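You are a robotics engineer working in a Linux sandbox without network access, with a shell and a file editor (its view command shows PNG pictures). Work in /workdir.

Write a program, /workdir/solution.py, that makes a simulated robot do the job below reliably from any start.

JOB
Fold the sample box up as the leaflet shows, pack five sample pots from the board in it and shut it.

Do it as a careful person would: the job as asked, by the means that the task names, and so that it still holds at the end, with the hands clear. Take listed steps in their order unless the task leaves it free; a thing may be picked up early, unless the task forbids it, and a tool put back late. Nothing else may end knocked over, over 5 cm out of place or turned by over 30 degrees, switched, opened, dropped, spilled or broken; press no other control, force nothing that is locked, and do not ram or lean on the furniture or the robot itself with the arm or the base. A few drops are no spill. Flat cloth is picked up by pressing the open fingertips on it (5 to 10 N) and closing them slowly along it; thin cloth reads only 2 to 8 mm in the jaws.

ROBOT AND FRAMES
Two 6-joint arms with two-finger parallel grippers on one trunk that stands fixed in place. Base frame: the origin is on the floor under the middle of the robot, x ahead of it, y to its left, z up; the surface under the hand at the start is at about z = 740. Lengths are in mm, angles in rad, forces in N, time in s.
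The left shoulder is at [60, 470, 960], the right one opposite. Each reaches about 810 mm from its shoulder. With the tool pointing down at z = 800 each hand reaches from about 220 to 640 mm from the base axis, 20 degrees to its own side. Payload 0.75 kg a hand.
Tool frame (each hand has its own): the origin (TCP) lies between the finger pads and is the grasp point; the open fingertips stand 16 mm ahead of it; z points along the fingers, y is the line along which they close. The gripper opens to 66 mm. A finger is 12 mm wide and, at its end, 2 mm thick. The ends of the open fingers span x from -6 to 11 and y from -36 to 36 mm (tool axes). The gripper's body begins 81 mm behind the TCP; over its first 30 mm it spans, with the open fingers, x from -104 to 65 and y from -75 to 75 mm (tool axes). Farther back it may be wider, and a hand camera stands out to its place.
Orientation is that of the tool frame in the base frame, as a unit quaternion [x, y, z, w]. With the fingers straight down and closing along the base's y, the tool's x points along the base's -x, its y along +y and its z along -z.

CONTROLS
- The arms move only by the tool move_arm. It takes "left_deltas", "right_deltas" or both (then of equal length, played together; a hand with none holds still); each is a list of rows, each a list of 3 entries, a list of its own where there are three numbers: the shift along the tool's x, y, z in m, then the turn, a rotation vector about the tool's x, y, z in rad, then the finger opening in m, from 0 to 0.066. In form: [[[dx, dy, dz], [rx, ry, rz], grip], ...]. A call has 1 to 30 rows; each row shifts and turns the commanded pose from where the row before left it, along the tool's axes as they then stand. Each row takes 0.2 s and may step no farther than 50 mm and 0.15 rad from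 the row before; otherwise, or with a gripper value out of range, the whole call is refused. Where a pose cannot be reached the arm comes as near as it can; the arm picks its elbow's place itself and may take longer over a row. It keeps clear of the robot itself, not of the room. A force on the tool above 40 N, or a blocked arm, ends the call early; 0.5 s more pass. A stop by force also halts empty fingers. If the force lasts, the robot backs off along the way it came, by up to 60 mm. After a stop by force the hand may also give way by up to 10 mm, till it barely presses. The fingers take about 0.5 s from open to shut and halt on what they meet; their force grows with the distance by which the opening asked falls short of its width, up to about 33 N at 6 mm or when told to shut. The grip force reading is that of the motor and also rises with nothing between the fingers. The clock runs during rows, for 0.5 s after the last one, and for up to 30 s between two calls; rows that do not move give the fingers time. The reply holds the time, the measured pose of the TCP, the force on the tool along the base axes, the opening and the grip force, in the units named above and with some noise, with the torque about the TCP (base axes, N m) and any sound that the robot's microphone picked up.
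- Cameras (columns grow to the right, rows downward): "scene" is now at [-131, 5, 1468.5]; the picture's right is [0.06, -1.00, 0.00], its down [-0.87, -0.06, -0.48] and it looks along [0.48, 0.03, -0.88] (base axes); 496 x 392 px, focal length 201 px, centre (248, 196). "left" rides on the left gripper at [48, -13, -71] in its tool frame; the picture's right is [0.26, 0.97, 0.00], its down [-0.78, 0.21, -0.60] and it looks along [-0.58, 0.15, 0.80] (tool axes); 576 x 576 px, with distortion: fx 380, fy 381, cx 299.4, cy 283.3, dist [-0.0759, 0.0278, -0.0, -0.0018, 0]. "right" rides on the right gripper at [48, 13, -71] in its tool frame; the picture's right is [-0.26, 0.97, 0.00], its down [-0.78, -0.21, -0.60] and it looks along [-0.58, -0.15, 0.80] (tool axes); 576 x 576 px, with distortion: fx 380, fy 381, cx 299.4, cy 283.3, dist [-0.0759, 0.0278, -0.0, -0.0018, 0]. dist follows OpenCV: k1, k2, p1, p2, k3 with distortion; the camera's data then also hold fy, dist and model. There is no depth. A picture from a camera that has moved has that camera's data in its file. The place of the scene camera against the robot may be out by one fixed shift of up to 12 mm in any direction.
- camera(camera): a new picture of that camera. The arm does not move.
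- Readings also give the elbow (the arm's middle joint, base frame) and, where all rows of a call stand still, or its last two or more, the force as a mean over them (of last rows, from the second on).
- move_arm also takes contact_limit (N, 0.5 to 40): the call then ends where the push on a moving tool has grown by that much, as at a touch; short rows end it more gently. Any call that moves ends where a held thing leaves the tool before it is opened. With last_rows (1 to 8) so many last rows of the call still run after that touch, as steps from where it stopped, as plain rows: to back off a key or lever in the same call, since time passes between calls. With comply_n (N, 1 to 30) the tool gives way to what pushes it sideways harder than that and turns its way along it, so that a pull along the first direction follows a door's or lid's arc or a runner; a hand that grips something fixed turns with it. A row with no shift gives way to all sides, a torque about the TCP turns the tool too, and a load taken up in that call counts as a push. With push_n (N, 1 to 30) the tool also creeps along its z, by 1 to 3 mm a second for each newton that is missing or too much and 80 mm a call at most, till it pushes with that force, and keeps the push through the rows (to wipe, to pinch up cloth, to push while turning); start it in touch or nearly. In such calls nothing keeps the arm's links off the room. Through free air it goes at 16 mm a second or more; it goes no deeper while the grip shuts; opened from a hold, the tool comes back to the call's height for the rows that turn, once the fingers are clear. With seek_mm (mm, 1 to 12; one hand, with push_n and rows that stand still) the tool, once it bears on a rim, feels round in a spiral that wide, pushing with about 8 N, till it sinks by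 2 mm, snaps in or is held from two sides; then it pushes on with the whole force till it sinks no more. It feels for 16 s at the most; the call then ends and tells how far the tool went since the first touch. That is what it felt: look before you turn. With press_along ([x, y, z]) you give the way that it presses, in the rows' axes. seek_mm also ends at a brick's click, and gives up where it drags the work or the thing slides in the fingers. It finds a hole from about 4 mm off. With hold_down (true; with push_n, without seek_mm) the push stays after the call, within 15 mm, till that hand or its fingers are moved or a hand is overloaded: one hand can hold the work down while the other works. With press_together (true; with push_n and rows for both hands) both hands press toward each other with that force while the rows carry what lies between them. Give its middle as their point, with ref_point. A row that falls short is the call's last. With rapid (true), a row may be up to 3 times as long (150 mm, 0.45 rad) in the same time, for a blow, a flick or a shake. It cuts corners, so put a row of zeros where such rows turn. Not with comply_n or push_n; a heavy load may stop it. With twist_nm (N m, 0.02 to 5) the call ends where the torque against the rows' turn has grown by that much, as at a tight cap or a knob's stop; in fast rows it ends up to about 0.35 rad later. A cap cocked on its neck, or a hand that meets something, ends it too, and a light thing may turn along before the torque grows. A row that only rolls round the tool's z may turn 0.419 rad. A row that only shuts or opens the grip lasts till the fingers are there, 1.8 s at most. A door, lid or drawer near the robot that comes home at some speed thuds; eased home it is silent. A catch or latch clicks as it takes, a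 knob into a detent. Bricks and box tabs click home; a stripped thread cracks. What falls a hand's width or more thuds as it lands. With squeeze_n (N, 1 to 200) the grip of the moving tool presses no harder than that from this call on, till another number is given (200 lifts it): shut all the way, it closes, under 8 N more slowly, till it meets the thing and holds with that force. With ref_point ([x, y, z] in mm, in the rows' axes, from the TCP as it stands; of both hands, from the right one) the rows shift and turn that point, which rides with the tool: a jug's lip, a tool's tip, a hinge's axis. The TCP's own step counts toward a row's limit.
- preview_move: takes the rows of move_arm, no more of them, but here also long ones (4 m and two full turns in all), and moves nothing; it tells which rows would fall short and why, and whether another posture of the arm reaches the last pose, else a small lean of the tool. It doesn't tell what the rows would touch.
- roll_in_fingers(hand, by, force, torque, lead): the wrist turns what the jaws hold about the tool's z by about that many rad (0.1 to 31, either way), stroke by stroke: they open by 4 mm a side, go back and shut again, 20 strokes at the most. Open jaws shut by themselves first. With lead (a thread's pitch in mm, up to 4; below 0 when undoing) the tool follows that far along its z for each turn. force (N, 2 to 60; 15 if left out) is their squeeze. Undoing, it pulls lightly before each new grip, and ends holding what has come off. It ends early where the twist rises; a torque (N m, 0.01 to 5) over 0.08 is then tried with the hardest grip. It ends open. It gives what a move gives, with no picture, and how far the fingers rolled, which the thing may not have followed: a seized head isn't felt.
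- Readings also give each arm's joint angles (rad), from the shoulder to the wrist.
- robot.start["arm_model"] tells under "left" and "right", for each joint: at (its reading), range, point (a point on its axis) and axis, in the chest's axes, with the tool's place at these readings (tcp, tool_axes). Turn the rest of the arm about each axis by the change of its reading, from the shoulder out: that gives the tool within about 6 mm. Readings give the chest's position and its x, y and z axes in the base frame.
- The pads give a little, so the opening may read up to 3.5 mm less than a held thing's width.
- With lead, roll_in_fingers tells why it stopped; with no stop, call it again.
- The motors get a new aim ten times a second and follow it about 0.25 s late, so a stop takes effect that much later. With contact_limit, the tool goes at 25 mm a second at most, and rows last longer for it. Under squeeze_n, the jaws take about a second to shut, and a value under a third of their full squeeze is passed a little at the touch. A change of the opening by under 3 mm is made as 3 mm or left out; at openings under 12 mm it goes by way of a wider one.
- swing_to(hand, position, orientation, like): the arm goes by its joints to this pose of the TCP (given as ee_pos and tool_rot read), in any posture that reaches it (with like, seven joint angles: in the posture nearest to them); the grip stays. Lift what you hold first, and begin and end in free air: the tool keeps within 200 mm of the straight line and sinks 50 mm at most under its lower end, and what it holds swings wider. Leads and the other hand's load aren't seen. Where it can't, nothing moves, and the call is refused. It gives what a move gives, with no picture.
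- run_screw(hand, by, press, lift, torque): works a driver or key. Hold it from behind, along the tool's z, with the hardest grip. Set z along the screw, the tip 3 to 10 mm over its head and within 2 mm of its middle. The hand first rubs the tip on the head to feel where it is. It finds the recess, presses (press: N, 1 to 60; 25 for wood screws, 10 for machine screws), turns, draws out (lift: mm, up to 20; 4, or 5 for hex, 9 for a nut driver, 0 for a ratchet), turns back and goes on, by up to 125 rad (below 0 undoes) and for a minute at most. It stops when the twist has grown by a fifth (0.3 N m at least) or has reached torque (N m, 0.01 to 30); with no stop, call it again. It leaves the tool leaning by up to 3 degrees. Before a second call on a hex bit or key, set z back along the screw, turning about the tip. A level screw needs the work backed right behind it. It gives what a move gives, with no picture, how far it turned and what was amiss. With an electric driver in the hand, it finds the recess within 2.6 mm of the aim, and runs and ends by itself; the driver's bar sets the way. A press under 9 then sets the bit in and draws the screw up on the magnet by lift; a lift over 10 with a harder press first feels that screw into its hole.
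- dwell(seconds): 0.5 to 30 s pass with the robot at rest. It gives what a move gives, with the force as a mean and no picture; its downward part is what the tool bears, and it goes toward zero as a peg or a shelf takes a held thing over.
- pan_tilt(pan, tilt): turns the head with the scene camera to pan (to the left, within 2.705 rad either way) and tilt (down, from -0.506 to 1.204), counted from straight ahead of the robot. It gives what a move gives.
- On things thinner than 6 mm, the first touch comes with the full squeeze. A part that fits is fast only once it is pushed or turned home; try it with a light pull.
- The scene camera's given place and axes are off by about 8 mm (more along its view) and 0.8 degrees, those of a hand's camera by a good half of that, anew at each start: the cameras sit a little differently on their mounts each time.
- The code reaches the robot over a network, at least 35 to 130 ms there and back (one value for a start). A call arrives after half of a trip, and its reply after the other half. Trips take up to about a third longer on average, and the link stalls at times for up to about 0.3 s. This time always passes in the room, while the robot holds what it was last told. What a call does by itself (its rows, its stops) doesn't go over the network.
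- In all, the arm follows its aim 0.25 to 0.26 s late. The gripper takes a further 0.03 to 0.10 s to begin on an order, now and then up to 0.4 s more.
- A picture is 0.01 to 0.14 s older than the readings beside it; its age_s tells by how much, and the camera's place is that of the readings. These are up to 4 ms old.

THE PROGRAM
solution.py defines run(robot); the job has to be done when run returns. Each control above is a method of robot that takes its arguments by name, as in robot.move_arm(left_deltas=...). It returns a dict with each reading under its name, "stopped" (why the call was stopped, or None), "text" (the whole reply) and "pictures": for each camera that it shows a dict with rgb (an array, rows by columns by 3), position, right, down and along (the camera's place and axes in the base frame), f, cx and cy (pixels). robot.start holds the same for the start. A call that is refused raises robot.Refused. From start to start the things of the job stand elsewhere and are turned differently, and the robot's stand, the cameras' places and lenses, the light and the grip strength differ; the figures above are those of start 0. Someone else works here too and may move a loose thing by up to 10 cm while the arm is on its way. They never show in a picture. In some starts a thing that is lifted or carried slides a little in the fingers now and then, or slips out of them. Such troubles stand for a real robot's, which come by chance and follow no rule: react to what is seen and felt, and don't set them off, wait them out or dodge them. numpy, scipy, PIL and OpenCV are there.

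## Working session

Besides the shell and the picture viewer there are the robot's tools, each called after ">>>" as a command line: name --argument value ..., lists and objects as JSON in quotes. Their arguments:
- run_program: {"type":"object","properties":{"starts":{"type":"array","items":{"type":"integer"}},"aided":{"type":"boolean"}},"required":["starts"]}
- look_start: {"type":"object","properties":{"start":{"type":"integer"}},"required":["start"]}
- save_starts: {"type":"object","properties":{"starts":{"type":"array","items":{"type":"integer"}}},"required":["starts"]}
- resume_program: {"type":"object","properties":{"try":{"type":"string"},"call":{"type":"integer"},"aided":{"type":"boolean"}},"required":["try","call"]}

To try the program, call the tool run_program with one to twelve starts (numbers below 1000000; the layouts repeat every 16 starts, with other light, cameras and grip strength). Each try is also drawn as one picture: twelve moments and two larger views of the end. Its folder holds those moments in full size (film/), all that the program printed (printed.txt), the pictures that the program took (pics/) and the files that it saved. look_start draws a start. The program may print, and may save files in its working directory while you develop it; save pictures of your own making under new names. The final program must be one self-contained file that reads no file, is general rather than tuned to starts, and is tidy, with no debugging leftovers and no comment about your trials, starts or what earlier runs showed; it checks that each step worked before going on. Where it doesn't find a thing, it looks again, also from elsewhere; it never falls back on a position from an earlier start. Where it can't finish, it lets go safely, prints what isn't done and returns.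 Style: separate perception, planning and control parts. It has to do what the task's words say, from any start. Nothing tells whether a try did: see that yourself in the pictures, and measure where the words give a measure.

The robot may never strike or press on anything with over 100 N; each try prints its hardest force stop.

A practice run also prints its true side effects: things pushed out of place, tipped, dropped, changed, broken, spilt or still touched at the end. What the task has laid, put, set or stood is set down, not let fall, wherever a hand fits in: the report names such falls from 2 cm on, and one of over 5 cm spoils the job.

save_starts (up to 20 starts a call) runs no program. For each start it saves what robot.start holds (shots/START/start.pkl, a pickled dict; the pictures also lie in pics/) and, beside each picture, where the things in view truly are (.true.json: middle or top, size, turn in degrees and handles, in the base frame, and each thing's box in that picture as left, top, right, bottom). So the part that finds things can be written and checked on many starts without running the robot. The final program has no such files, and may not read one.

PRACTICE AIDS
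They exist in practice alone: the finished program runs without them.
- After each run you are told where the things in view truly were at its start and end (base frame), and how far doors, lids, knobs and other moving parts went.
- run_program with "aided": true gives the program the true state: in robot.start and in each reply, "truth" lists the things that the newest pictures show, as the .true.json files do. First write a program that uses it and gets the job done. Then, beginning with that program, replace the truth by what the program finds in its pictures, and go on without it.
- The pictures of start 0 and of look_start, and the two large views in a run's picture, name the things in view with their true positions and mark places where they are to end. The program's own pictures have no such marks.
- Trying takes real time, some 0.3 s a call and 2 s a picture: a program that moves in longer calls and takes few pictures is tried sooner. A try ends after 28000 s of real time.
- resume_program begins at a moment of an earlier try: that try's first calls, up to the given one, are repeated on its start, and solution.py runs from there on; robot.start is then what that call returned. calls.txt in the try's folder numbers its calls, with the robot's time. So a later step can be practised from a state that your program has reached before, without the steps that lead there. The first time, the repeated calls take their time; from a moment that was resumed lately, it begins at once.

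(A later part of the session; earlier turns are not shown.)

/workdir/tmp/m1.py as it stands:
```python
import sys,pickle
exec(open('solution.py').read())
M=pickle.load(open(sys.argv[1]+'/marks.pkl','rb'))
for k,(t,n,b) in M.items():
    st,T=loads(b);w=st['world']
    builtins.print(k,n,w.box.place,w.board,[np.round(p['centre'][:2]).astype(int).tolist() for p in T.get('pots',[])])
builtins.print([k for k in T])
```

```bash
cd /workdir; for s in 45 43 37 47 40; do echo "=== $s"; sed -n '/^== back wall/,$p' runs/108_start$s/out.txt | cut -c1-170 | head -48; done
```

```text
=== 45
== back wall call 534 t 1383 326,147,3 
   fit 537 l 54 0.75 [-0.5 -2.8 -0.2] WT:+6 IW:-10 LF:+6
   stock 5 0 | 326,147,3 
   station [565.5 -35.8   2.8] | 326,147,3 
   fit 546 l 0 0.59 [-2.1 -0.2 -0.4] WT:+7 IW:-9 RLW:+9 LF:+8
   fit 546 l 40 0.33 [  7.  -44.6  -1.4] WT:+9 IW:-7 RLW:+9 LF:+8
   the wall is no 1.9 | 322,147,3 
   fit 553 l 54 0.70 [-0.6 -3.2 -0.2] IW:-8 LF:+10
   fit 557 l 0 0.46 [-2.3  0.3  1.1] FW:-6 IW:-9 RLW:+9 LF:+8
   fit 557 l 40 0.60 [-1.8 -8.9 -0.2] WT:+7 IW:-8 RLW:+9 LF:+8
   the wall is no 1.9 | 496,138,3 
   fit 566 r 54 0.69 [-0.3 -2.   0.2] WT:+6 IW:-9 LF:+7
== before pots call 566 t 1466 568,-30,3 BW:40
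  carry right [ 328. -193.  749.] [568. -32. 743.] 0 lean 34.0
   pot [-3.9 -2.9  0. ] | 568,-30,3 
   the pot is not 40.6 | 568,-30,3 
   fit 578 r 0 0.60 [-0.2 -3.9  0.5] IW:-9 RLW:+9 LF:+8
   the pot has sl 40.6 | 568,-30,3 
   stands [-1.1  2.2  0. ] | 568,-30,3 
== pot call 582 t 1500 568,-30,3 
  carry right [ 278. -121.  749.] [514. -10. 743.] -3 lean 24.0
   pot [-7.  -1.9  0. ] | 568,-30,3 
   the pot is not 40.3 | 568,-30,3 
   fit 593 r 0 0.56 [-0.1 -2.6  0.8] IW:-9 RLW:+9 LF:+8
   fit 593 r 40 0.39 [ 0.7 -2.3  1.3] WT:+7 RLW:+9 LF:+8
   the pot has sl 40.3 | 568,-30,3 
   stands [ 1.3 -2.1  0. ] | 568,-30,3 
== pot' call 597 t 1528 568,-30,3 
  carry right [ 366. -119.  749.] [518. -63. 743.] -4 lean 12.0
   pot [-4.6 -5.   0. ] | 568,-30,3 
   the pot is not 39.7 | 568,-30,3 
   fit 608 r 0 0.77 [-0.3 -3.2  0.6] WT:+8 IW:-7 RLW:+8 LF:+9
   the pot has sl 39.7 | 568,-30,3 
   stands [-1.7  2.7  0. ] | 567,-30,3 
== pot'' call 612 t 1552 567,-30,3 
   TROUBLE no pot is in sight and in reach | 567,-30,3 
   fit 619 r 54 0.69 [-0.1 -2.  -0.1] WT:+7 IW:-9 LF:+7
   found | 567,-30,3 
   fit 622 r 54 0.68 [ 0.2 -2.4 -0.1] WT:+7 IW:-9 LF:+8
   stock 2 3 | 567,-30,3 
   station [567.2 -32.4   2.9] | 567,-30,3 
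== before pots' call 627 t 1584 567,-30,3 
   TROUBLE no pot is in sight and in reach | 567,-30,3 
   fit 632 r 54 0.70 [-0.1 -1.8 -0. ] WT:+7 IW:-9 LF:+6
   found | 567,-30,3 
   fit 635 r 54 0.71 [ 0.6 -2.5  0. ] WT:+7 IW:-9 LF:+7
   stock 2 3 | 567,-30,3 
   station [567.6 -32.5   3. ] | 567,-30,3 
=== 43
== back wall call 466 t 1191 322,111,-126 
   fit 469 l 54 0.66 [-4.3 -5.1  0.2] RS:+6 WT:+10 IW:-7 BW:+60 LID:+79 RLW:+9 LF:+20 LBE:-6
   stock 5 0 | 322,111,-126 
   station | 322,111,-126 
== before pots call 474 t 1215 322,111,-126 
   TROUBLE no pot is in sight and in reach | 322,111,-126 
   fit 479 l 54 0.64 [-4.8 -6.6  0.6] RS:+8 WT:+10 IW:-8 BW:+62 LID:+86 RLW:+9 LF:+8 LS:-7
   found | 322,111,-126 
   fit 482 l 54 0.61 [-4.  -4.8  0.5] WT:+10 IW:-8 BW:+62 LID:+82 RLW:+9 LF:+12
   stock 5 0 | 322,111,-126 
   station | 322,111,-126 
== before pots' call 487 t 1249 322,111,-126 
   TROUBLE no pot is in sight and in reach | 322,111,-126 
   fit 492 l 54 0.64 [-4.9 -5.3  0.6] RS:+7 WT:+10 IW:-8 BW:+64 LID:+85 RLW:+9 LF:+10
   found | 322,111,-126 
   fit 495 l 54 0.70 [-4.1 -4.9  0.2] WT:+10 IW:-8 BW:+60 LID:+82 RLW:+9 LF:+12
   stock 5 0 | 322,111,-126 
   station | 322,111,-126 
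== before pots'' call 500 t 1284 322,111,-126 
   TROUBLE no pot is in sight and in reach | 322,111,-126 
   fit 505 l 54 0.62 [-4.5 -5.6  0.5] RS:+7 WT:+10 IW:-8 BW:+64 LID:+85 RLW:+9 LF:+9 LS:-6
   found | 322,111,-126 
   fit 508 l 54 0.61 [-4.  -4.1  0.5] WT:+10 IW:-8 BW:+59 LID:+81 RLW:+9 LF:+12
   stock 5 0 | 322,111,-126 
   station | 322,111,-126 
== before pots''' call 513 t 1318 322,111,-126 
   TROUBLE no pot is in sight and in reach | 322,111,-126 
   fit 518 l 54 0.66 [-4.4 -5.2  0.6] RS:+6 WT:+10 IW:-8 BW:+62 LID:+82 RLW:+9 LF:+13
   found | 322,111,-126 
   fit 521 l 54 0.67 [-4.2 -4.5  0.5] WT:+11 IW:-8 BW:+62 LID:+81 RLW:+9 LF:+13
   stock 5 0 | 322,111,-126 
   station | 322,111,-126 
== before pots'''' call 526 t 1353 322,111,-126 
   TROUBLE no pot is in sight and in reach | 322,111,-126 
   fit 531 l 54 0.68 [-4.4 -5.1  0.3] WT:+10 IW:-8 BW:+61 LID:+82 RLW:+9 LF:+13
   found | 322,111,-126 
   fit 534 l 54 0.69 [-4.5 -4.6  0.1] WT:+10 IW:-8 BW:+60 LID:+82 RLW:+9 LF:+13
   stock 5 0 | 322,111,-126 
   station | 322,111,-126 
== before pots''''' call 539 t 1386 322,111,-126 
   TROUBLE no pot is in sight and in reach | 322,111,-126 
   fit 544 l 54 0.69 [-3.6 -4.4  0.4] WT:+10 IW:-8 BW:+61 LID:+79 RLW:+9 LF:+14
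   found | 322,111,-126 
   fit 547 l 54 0.63 [-4.8 -5.9  0.7] RS:+7 WT:+10 IW:-8 BW:+64 LID:+84 RLW:+9 LF:+12 LS:-6
   stock 5 0 | 322,111,-126 
   station | 322,111,-126 
== before pots'''''' call 552 t 1418 322,111,-126 
   TROUBLE no pot is in sight and in reach | 322,111,-126 
=== 37
== back wall call 456 t 1186 509,-9,-148 
   fit 459 r 54 0.77 [-1.   0.3  0. ] WT:+7 IW:-7
   stock 5 0 | 509,-9,-148 
   station [508.   -8.7 207. ] | 509,-9,-148 
   fit 468 r 0 0.71 [-0.7  0.7 -0.6] WT:+8 IW:-7 BW:+6
   the wall is no 1.9 | 509,-9,-149 
   fit 475 r 54 0.79 [-0.5 -0.3  1.1] WT:+8 IW:-7 RLW:+8
== before pots call 475 t 1227 509,-11,-154 
  carry right [ 323. -221.  749.] [509. -11. 743.] 12 lean 24.0
   pot [-2.9  4.   0. ] | 509,-11,-154 
   the pot is not 40.5 | 509,-11,-154 
   fit 486 r 0 0.82 [-1.1 -1.4  0.7] WT:+8 IW:-12 RLW:+10
   the pot has sl 40.5 | 509,-11,-154 
   stands [-0.4 -1.2  0. ] | 509,-11,-154 
== pot call 490 t 1252 509,-11,-154 
  carry right [ 285. -144.  749.] [474. -60. 743.] 9 lean 0.0
   pot [-5.2  1.7  0. ] | 509,-11,-154 
   the pot is not 39.5 | 509,-11,-154 
   fit 502 r 0 0.66 [-0.7 -0.2  0.9] WT:+7 IW:-8 RLW:+10
   the pot has sl 39.5 | 509,-11,-154 
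   stands [-0.9 -0.1  0. ] | 509,-11,-154 
== pot' call 506 t 1280 509,-11,-154 
  carry left [246. -67. 749.] [450. -11. 743.] 1 lean 12.0
   pot [-5.6 -0.8  0. ] | 509,-11,-154 
   the pot is not 39.3 | 509,-11,-154 
   fit 519 l 0 0.72 [ 0.2 -1.1  0.6] WT:+8 IW:-7 RLW:+11
   the pot has sl 39.3 | 509,-11,-154 
   stands [-0.7  0.2  0. ] | 509,-11,-154 
== pot'' call 523 t 1317 509,-11,-154 
  carry right [ 374. -145.  749.] [568. -13. 743.] -1 lean 34.0
   pot [-3.1  3.2  0. ] | 509,-11,-154 
   the pot is not 40.5 | 509,-11,-154 
   fit 536 r 0 0.60 [-0.5 -3.2  1.2] WT:+6 IW:-10 RLW:+10
   fit 536 r 40 0.62 [-1.3 -2.6  0.6] IW:-10 RLW:+10
   the pot has sl 40.5 | 509,-11,-154 
   stands [ 1.4 -1.2  0. ] | 509,-11,-154 
== pot''' call 540 t 1351 509,-11,-154 
   TROUBLE no pot is in sight and in reach | 509,-11,-154 
   fit 546 r 54 0.78 [-0.7 -0.2  1.1] WT:+8 IW:-7 RLW:+8
   found | 509,-11,-154 
   fit 549 r 54 0.78 [-0.9 -0.4  1.1] WT:+8 IW:-7 RLW:+8
   stock 1 4 | 509,-11,-154 
   station [508.1 -11.4 207.1] | 509,-11,-154 
== before pots' call 554 t 1377 509,-11,-154 
   TROUBLE no pot is in sight and in reach | 509,-11,-154 
   fit 559 r 54 0.78 [-0.4 -0.4  1.1] WT:+8 IW:-7 RLW:+7
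   found | 509,-11,-154 
   fit 562 r 54 0.79 [-0.4 -0.2  1.1] WT:+8 IW:-7 RLW:+7
=== 47
== back wall call 485 t 1252 339,136,-23 
   fit 488 l 54 0.72 [-4.8  0.2 -0.4] WT:+7
   stock 5 0 | 339,136,-23 
   station [ 334.2  136.2 -383.4] | 339,136,-23 
== before pots call 493 t 1279 339,136,-23 
  carry right [466. -88. 749.] [270.   0. 740.] 19 lean 0.0
   pot [-2.1  0.6  0. ] | 339,136,-23 
   the pot is not 39.3 | 339,136,-23 
   the pot has sl 39.3 | 339,136,-23 
   stands [1.1 0.5 0. ] | 339,136,-23 
== pot call 506 t 1307 339,136,-23 
  carry left [271.   1. 740.] [393. 140. 743.] 16 lean 0.0
   pot [1.1 2.3 0. ] | 339,136,-23 
   the pot is not 39.9 | 339,136,-23 
   fit 518 l 0 0.47 [-5.1  0.8 -0.4] FW:-7 IW:-7 RLW:+10
   fit 518 l 40 0.64 [-4.3  3.2 -0.2] WT:+11 IW:-9 RLW:+10
   the pot has sl 39.9 | 339,136,-23 
   stands [-2.5  0.2  0. ] | 339,136,-23 
== pot' call 522 t 1340 339,136,-23 
  carry right [ 419. -160.  749.] [270.   0. 740.] 19 lean 0.0
   pot [-1.3  0.6  0. ] | 339,136,-23 
   the pot is not 0.0 | 339,136,-23 
   TROUBLE the pot is not between the fingers | 339,136,-23 
   fit 537 l 54 0.73 [-5.   0.3 -0.4] WT:+6
   found | 339,136,-23 
   fit 540 l 54 0.75 [-5.   0.3 -0.3] WT:+6 IW:-6
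   stock 4 1 | 339,136,-23 
== before pots' call 543 t 1391 339,136,-23 
  carry right [ 461. -166.  749.] [270.   0. 740.] 19 lean 0.0
   pot [4.2 1.6 0. ] | 339,136,-23 
   the pot is not 42.2 | 339,136,-23 
   the pot has sl 41.9 | 339,136,-23 
   stands [ 11.6 -11.7   0. ] | 339,136,-23 
== pot'' call 556 t 1417 339,136,-23 
  carry left [282. -12. 740.] [297. 182. 743.] 16 lean 12.0
   pot [-2.7  0.4  0. ] | 339,136,-23 
   the pot is not 25.4 | 339,136,-23 
   TROUBLE the pot is not between the fingers | 339,136,-23 
   fit 570 l 54 0.74 [-4.8  0.4 -0.3] WT:+6 IW:-6
   found | 339,136,-23 
   fit 573 l 54 0.73 [-5.   0.2 -0.7] WT:+7
   stock 4 1 | 339,136,-23 
== before pots'' call 576 t 1458 339,136,-23 
  carry left [286. -15. 740.] [297. 182. 743.] 16 lean 12.0
   pot [ 3.5 -1.1  0. ] | 339,136,-23 
   the pot is not 24.8 | 339,136,-23 
   TROUBLE the pot is not between the fingers | 339,136,-23 
   fit 589 l 54 0.73 [-4.7  0.3 -0.3] WT:+6
=== 40
== back wall call 479 t 1276 326,122,-51 
   fit 482 l 54 0.59 [-3.2  1.   0.4] WT:+8 IW:-8 BW:+60 LID:+72 LF:+12 LLW:+10
   fit 485 s 130.0 0.70 [-2.7  0.5  0.2] WT:+8 IW:-7 BW:+59 LID:+78 LF:+13 LLW:+7
   fit 488 l 54 0.53 [ 1.3  7.4 -3.3] WT:+9 IW:-7 BW:+56 LID:+78 LF:+13 LLW:+10
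   fit 491 l 54 0.65 [-5.4  2.7 -0.2] WT:+9 IW:-7 BW:+57 LID:+77 LF:+9 LLW:+10
   stock 5 0 | 326,122,-51 
   station | 326,122,-51 
== before pots call 496 t 1320 326,122,-51 
   TROUBLE no pot is in sight and in reach | 326,122,-51 
   fit 501 l 54 0.54 [ 1.3  7.6 -3.6] WT:+8 IW:-7 BW:+56 LID:+78 LF:+13 LLW:+10
   fit 504 s 130.0 0.71 [-2.6  0.7  0.6] WT:+8 IW:-7 BW:+59 LID:+78 LF:+13 LLW:+7
   fit 507 l 54 0.61 [-3.1  0.5  0.3] WT:+8 IW:-8 BW:+60 LID:+72 LF:+15 LLW:+10
   found | 326,122,-51 
   fit 510 l 54 0.56 [-3.   0.9  0.3] WT:+8 IW:-8 BW:+60 LID:+72 LF:+15 LLW:+10
   fit 513 s 130.0 0.72 [-2.1  0.7  0.5] WT:+8 IW:-7 BW:+60 LID:+78 LF:+13 LLW:+7
   fit 516 l 54 0.55 [ 1.3  7.1 -2.9] WT:+9 IW:-7 BW:+56 LID:+79 LF:+13 LLW:+10
   fit 519 l 54 0.72 [-5.3  2.8 -0.1] WT:+8 IW:-7 BW:+57 LID:+78 LF:+11 LLW:+10
   stock 5 0 | 326,122,-51 
   station | 326,122,-51 
== before pots' call 524 t 1391 326,122,-51 
   TROUBLE no pot is in sight and in reach | 326,122,-51 
   fit 529 l 54 0.56 [ 3.6  8.9 -2.8] WT:+8 IW:-7 BW:+60 LID:+75 LF:+13 LLW:+10
   fit 532 s 130.0 0.72 [-2.5  0.9 -0.2] WT:+8 IW:-7 BW:+59 LID:+78 LF:+13 LLW:+7
   fit 535 l 54 0.59 [-3.2  1.4  0.4] WT:+8 IW:-8 BW:+61 LID:+71 LF:+11 LLW:+10
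   found | 326,122,-51 
   fit 538 l 54 0.61 [-2.9  1.1  0.2] WT:+8 IW:-8 BW:+61 LID:+72 LF:+14 LLW:+10
   stock 5 0 | 326,122,-51 
   station | 326,122,-51 
== before pots'' call 543 t 1440 326,122,-51 
   TROUBLE no pot is in sight and in reach | 326,122,-51 
   fit 548 l 54 0.57 [ 1.5  6.7 -3. ] WT:+9 IW:-7 BW:+56 LID:+78 LF:+13 LLW:+10
   fit 551 s 130.0 0.70 [-2.3  0.6  0.2] WT:+8 IW:-7 BW:+59 LID:+78 LF:+13 LLW:+7
   fit 554 l 54 0.63 [-3.   0.5  0.2] WT:+8 IW:-8 BW:+60 LID:+72 LF:+12 LLW:+10
   found | 326,122,-51 
   fit 557 l 54 0.63 [-2.9  0.4  0.3] WT:+8 IW:-8 BW:+60 LID:+72 LF:+11 LLW:+10
   stock 5 0 | 326,122,-51 
   station | 326,122,-51 
== before pots''' call 562 t 1492 326,122,-51 
   TROUBLE no pot is in sight and in reach | 326,122,-51 
   fit 567 l 54 0.54 [ 1.   7.2 -3.2] WT:+9 IW:-7 BW:+56 LID:+78 LF:+13 LLW:+10
   fit 570 s 130.0 0.70 [-2.4  0.6  0.4] WT:+8 IW:-7 BW:+59 LID:+78 LF:+13 LLW:+7
   fit 573 l 54 0.62 [-3.   0.9  0.2] WT:+8 IW:-8 BW:+60 LID:+72 LF:+15 LLW:+10
   found | 326,122,-51 
   fit 576 l 54 0.61 [-3.3  0.8  0.3] WT:+8 IW:-8 BW:+60 LID:+72 LF:+14 LLW:+10
   stock 5 0 | 326,122,-51 
   station | 326,122,-51 
== before pots'''' call 581 t 1543 326,122,-51 
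   TROUBLE no pot is in sight and in reach | 326,122,-51 
```

```bash
cd /workdir; for s in 45 35 43 34 37 46 47 32 36 40 41 39; do echo "=== $s"; grep -E "TROUBLE|STOP.*force|STOP.*block|found|BOARD" runs/108_start$s/out.txt | grep -v "no pot is in" | cut -c1-170 | uniq | head -8; done
```

```text
=== 45
   TROUBLE the front wall cannot be reached | 468,134,-137 RS:86
   found | 468,134,-137 
   STOP 315 move_arm stopped in row 19 (left hand): the force on the tool passed its limit at 41 N (the reading
   TROUBLE the left hand was stopped: stopped in row 19 (left hand): the force on the tool passed its limit at 41 N (the readings are from after the stop); the commanded 
   found 52.0 0.0 | 499,93,-148 RS:86 RFE:84 FW:50 WT:46 IW:9 LFE:86
   found | 567,-30,3 
=== 35
   STOP 267 move_arm stopped in row 21 (left hand): the force on the tool passed its limit at 48 N (the reading
   TROUBLE the left hand was stopped: stopped in row 21 (left hand): the force on the tool passed its limit at 48 N (the readings are from after the stop); the commanded 
   found 4.0 32.0 | 436,118,-136 
   TROUBLE the pot is not between the fingers | 327,133,-13 
   found | 327,133,-13 
=== 43
   found | 322,111,-126 
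=== 34
=== 37
   STOP 177 move_arm stopped in row 17 (left hand): the force on the tool passed its limit at 43 N (the reading
   TROUBLE the left hand was stopped: stopped in row 17 (left hand): the force on the tool passed its limit at 43 N (the readings are from after the stop); the commanded 
   found 75.0 | 411,385,81 LBE:74
   found | 509,-11,-154 
=== 46
   TROUBLE the front wall cannot be reached | 345,177,114 LS:87
   found | 345,177,114 
   STOP 408 move_arm stopped in row 22 (left hand): the force on the tool passed its limit at 40 N (the reading
   TROUBLE the left hand was stopped: stopped in row 22 (left hand): the force on the tool passed its limit at 40 N (the readings are from after the stop); the commanded 
   found 27.0 | 514,235,52 RLW:32
   TROUBLE the box is not where it was | 373,116,20 
   found | 373,116,20 
=== 47
   TROUBLE the left front ear may not have stayed | 341,147,147 
   found 75.0 | 341,147,147 
   TROUBLE the left front ear may not have stayed | 339,128,155 
   found 81.0 | 339,128,155 
   TROUBLE the pot is not between the fingers | 339,136,-23 
   found | 339,136,-23 
   TROUBLE the pot is not between the fingers | 339,136,-23 
   found | 339,136,-23 
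=== 32
   TROUBLE the left back ear may not have stayed | 421,284,95 
   found 81.0 | 421,284,95 
=== 36
=== 40
   TROUBLE the inner wall has not come down | 336,177,144 
   found 40.0 56.0 | 346,182,144 RS:86 RFE:85 FW:52 WT:46 IW:46 BW:4 LFE:86
   TROUBLE the box is not where it was | 346,182,144 
   found | 346,182,144 
   found | 326,122,-51 
=== 41
   STOP 138 move_arm stopped in row 3 (left hand): the force on the tool passed its limit at 40 N (the readings
   TROUBLE the left hand was stopped: stopped in row 3 (left hand): the force on the tool passed its limit at 40 N (the readings are from after the stop); the commanded p
   found 27.0 | 467,247,-149 RS:83 RFE:27
=== 39
   STOP 183 move_arm stopped in row 12 (left hand): the force on the tool passed its limit at 47 N (the reading
   TROUBLE the left hand was stopped: stopped in row 12 (left hand): the force on the tool passed its limit at 47 N (the readings are from after the stop); the commanded 
   found 24.0 | 385,256,-95 LS:86 LFE:23
   TROUBLE the flap is not between the fingers | 529,328,52 
   found 9.0 | 529,328,52 
```

```bash
cd /workdir; python tmp/m1.py runs/108_start47 | tail -14; sed -n '523,570p' runs/108_start47/log.txt; ls runs/108_start47/pics | tail -70 | tr '\n' ' '; sed -n '/^== back wall/,$p' runs/108_start35/out.txt | cut -c1-170 | head -60
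```

```text
pot 506 [ 334.2  136.2 -383.4] [ 468.6 -144.5  147.5] [[276, 1], [513, -167], [423, -159], [467, -238], [559, -95]]
pot' 522 [ 334.7  139.2 -383.2] [ 468.6 -144.5  147.5] [[394, 143], [513, -167], [423, -159], [467, -238], [559, -95]]
before pots' 543 [ 334.   136.3 -383.3] [ 468.6 -144.5  147.5] [[394, 143], [469, -164], [559, -95], [467, -238], [513, -166]]
pot'' 556 [ 334.   136.3 -383.3] [ 468.6 -144.5  147.5] [[394, 143], [284, -12], [559, -95], [467, -238], [513, -166]]
before pots'' 576 [ 334.   136.2 -383.7] [ 468.6 -144.5  147.5] [[394, 143], [293, -16], [559, -95], [467, -238], [513, -166]]
before pots''' 595 [ 334.2  136.2 -383.3] [ 468.6 -144.5  147.5] [[394, 143], [292, -13], [559, -95], [467, -238], [513, -166]]
before pots'''' 614 [ 333.9  136.1 -383.3] [ 468.6 -144.5  147.5] [[394, 143], [293, -11], [559, -95], [467, -238], [513, -166]]
before pots''''' 633 [ 334.1  136.2 -383.3] [ 468.6 -144.5  147.5] [[394, 143], [290, -10], [559, -95], [467, -238], [513, -166]]
before pots'''''' 652 [ 333.   135.5 -384. ] [ 468.6 -144.5  147.5] [[394, 143], [290, -11], [559, -95], [467, -238], [513, -166]]
before pots''''''' 671 [ 334.3  136.3 -383.4] [ 468.6 -144.5  147.5] [[394, 143], [290, -10], [559, -95], [467, -238], [513, -166]]
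before pots'''''''' 690 [ 334.2  136.3 -383.3] [ 468.6 -144.5  147.5] [[394, 143], [290, -11], [559, -95], [467, -238], [513, -166]]
before pots''''''''' 709 [ 333.9  136.4 -383.3] [ 468.6 -144.5  147.5] [[394, 143], [290, -10], [559, -95], [467, -238], [513, -166]]
before pots'''''''''' 728 [ 334.1  136.2 -383.3] [ 468.6 -144.5  147.5] [[394, 143], [290, -10], [559, -95], [467, -238], [513, -166]]
['pots', 'sample box', 'sample pot', 'inside', 'wall top', 'front wall', 'inner wall', 'right front ear', 'board', 'right side', 'left front ear', 'left side', 'back wall', 'left back ear', 'left lid wing', 'lid', 'right back ear', 'right lid wing', 'lid flap']
523 move_arm l [ 305.5  568.8 1050.8] F[4. 1. 2.] g48.8 29
524 move_arm l [ 213.6  604.4 1041.4] F[1. 1. 0.] g48.8 9
525 move_arm r [ 427.6 -155.3  852.5] F[-3. -3.  1.] g66.0 20
526 swing_to  0
527 dwell  0
528 camera  0
529 move_arm r [ 429.6 -152.2  789.4] F[-5. -3. 23.] g66.0 4
530 move_arm r [ 423.2 -154.   771. ] F[2. 2. 0.] g0.0 5
531 swing_to  0
532 move_arm r [ 423.6 -154.5  852.9] F[ 0. -0. -3.] g17.5 12
533 swing_to  0
534 move_arm r [ 265.5 -475.1 1037.6] F[4. 0. 1.] g17.5 18
535 move_arm l [ 290.5   77.2 1025.6] F[-2.  4. -1.] g66.0 24
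536 dwell  0
537 camera  0
538 move_arm l [ 290.1   74.2 1026.4] F[-2.  5. -2.] g66.0 3
539 dwell  0
540 camera  0
541 move_arm l [ 212.9  603.5 1041.2] F[3. 2. 1.] g66.0 24
542 dwell  0
543 camera  0
544 move_arm r [ 469.8 -162.5  853.3] F[-5. -4.  0.] g66.0 20
545 swing_to  0
546 dwell  0
547 camera  0
548 move_arm r [ 472.  -160.1  773.5] F[1. 1. 2.] g66.0 4
549 move_arm r [ 471.7 -161.   771.8] F[-1.  0.  3.] g42.2 5
550 move_arm r [ 473.4 -160.6  852.9] F[-0. -0. -3.] g41.9 5
551 move_arm r [275.5   5.7 844.8] F[-3. -5.  0.] g41.9 10
552 swing_to  0
553 move_arm r [275.3   6.3 762.6] F[1. 1. 4.] g41.9 7
554 move_arm r [276.7   8.2 843.7] F[ 0.  0. -3.] g48.8 7
555 dwell  0
556 camera  0
557 move_arm r [ 264.  -475.9 1038.6] F[ 3. -0.  1.] g48.8 23
558 move_arm l [286.8 -19.2 842.6] F[-4.  8. -1.] g66.0 30
559 move_arm l [287.1 -19.5 842.8] F[-3.  8.  0.] g66.0 1
560 swing_to  0
561 dwell  0
562 camera  0
563 move_arm l [285.9 -17.2 762.6] F[ 1. -1.  1.] g66.0 4
564 move_arm l [284.6 -16.  758.8] F[ 1. -1.  3.] g25.4 5
565 move_arm l [289.9 -20.9 840.5] F[ 0.  0. -3.] g43.2 12
566 swing_to  0
567 swing_to  0
568 move_arm l [ 288.9   74.7 1025.4] F[ 2. -5.  1.] g66.0 18
569 dwell  0
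570 camera  0
625_left.json 625_left.png 628_scene.json 628_scene.png 633_left.json 633_left.png 641_left.json 641_left.png 644_left.json 644_left.png 647_scene.json 647_scene.png 652_left.json 652_left.png 660_left.json 660_left.png 663_left.json 663_left.png 666_scene.json 666_scene.png 671_left.json 671_left.png 679_left.json 679_left.png 682_left.json 682_left.png 685_scene.json 685_scene.png 690_left.json 690_left.png 698_left.json 698_left.png 701_left.json 701_left.png 704_scene.json 704_scene.png 709_left.json 709_left.png 717_left.json 717_left.png 720_left.json 720_left.png 723_scene.json 723_scene.png 728_left.json 728_left.png 736_left.json 736_left.png 739_left.json 739_left.png 742_scene.json 742_scene.png 747_left.json 747_left.png 755_left.json 755_left.png 758_left.json 758_left.png 761_scene.json 761_scene.png 766_left.json 766_left.png 774_left.json 774_left.png 777_left.json 777_left.png 780_scene.json 780_scene.png 785_left.json 785_left.png == back wall call 483 t 1238 329,137,6 
   fit 486 l 54 0.81 [5.6 0.3 0.1] WT:+8 IW:-11
   stock 5 0 | 329,137,6 
   station [ 334.6  137.3 -373.9] | 329,137,6 
   fit 495 l 0 0.72 [6.8 0.1 0.9] WT:+8 IW:-10
   the wall is no 2.0 | 327,136,6 
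   fit 502 l 54 0.74 [ 5.2  0.4 -0.2] WT:+9 IW:-9 RLW:+13
== before pots call 502 t 1285 327,133,-13 
  carry left [289. -56. 749.] [389. 148. 743.] 16 lean 12.0
   pot [-0.3  0.3  0. ] | 327,133,-13 
   the pot is not 39.2 | 327,133,-13 
   fit 514 l 0 0.58 [ 4.4  2.2 -0.5] WT:+11 IW:-7 RLW:+8
   fit 514 l 40 0.61 [ 4.2  2.2 -0.3] WT:+11 IW:-7 RLW:+8
   the pot has sl 39.2 | 327,133,-13 
   stands [-0.8  1.8  0. ] | 327,133,-13 
== pot call 518 t 1314 327,133,-13 
  carry left [378. -47. 749.] [287. 173. 743.] 15 lean 12.0
   pot [ 1.  -1.1  0. ] | 327,133,-13 
   the pot is not 0.0 | 327,133,-13 
   TROUBLE the pot is not between the fingers | 327,133,-13 
   fit 530 l 54 0.73 [ 4.5  0.6 -0.1] WT:+7 IW:-11
   found | 327,133,-13 
   fit 533 l 54 0.74 [ 4.7  0.7 -0.1] WT:+7 IW:-11
   stock 4 1 | 327,133,-13 
== before pots' call 536 t 1344 327,133,-13 
  carry left [312. -68. 749.] [287. 172. 743.] 15 lean 12.0
   pot [-0.4 -0.6  0. ] | 327,133,-13 
   the pot is not 39.1 | 327,133,-13 
   fit 548 l 0 0.74 [ 7.5  2.1 -0.1] WT:+11 IW:-13 RLW:+8
   the pot has sl 39.8 | 327,133,-13 
   stands [-2.   3.4  0. ] | 327,133,-13 
== pot' call 552 t 1373 327,133,-13 
  carry left [ 336. -128.  749.] [335. 135. 743.] 9 lean 34.0
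   pot [-0.7  0.4  0. ] | 327,133,-13 
   the pot is not 40.5 | 327,133,-13 
   fit 564 l 0 0.69 [ 5.   2.  -0.3] WT:+9 IW:-11 RLW:+8
   the pot has sl 39.8 | 327,133,-13 
   stands [0.9 1.9 0. ] | 327,133,-13 
== pot'' call 568 t 1399 327,133,-13 
  carry right [ 426. -119.  749.] [345. -25. 749.] 15 lean 0.0
   pot [-0.4 -0.4  0. ] | 327,133,-13 
   the pot is not 39.8 | 327,133,-13 
   the pot has sl 39.8 | 327,133,-13 
   stands [-1.3  1.3  0. ] | 327,133,-13 
== pot''' call 582 t 1424 327,133,-13 
  carry left [344. -24. 749.] [376.  97. 743.] 15 lean 12.0
   pot [0.3 1.1 0. ] | 327,133,-13 
   the pot is not 39.1 | 327,133,-13 
   fit 594 l 0 0.59 [4.8 1.7 0.1] WT:+9 IW:-12 RLW:+8
   fit 594 l 40 0.33 [ 36.4 -40.7   0.3] WT:+11 IW:-8 RLW:+8
   the pot has sl 39.1 | 327,133,-13 
   stands [-0.3 -0.6  0. ] | 327,133,-13 
== pot'''' call 598 t 1453 327,133,-13 
  carry right [ 381. -199.  749.] [345. -25. 749.] 15 lean 0.0
   pot [1.9 0.9 0. ] | 327,133,-13 
   the pot is not 39.8 | 327,133,-13 
   the pot has sl 39.8 | 327,133,-13 
   stands [-0.3 -0.1  0. ] | 327,133,-13 
== pot''''' call 612 t 1479 327,133,-13 
  carry left [345. -25. 749.] [275. 120. 743.] 15 lean 12.0
```

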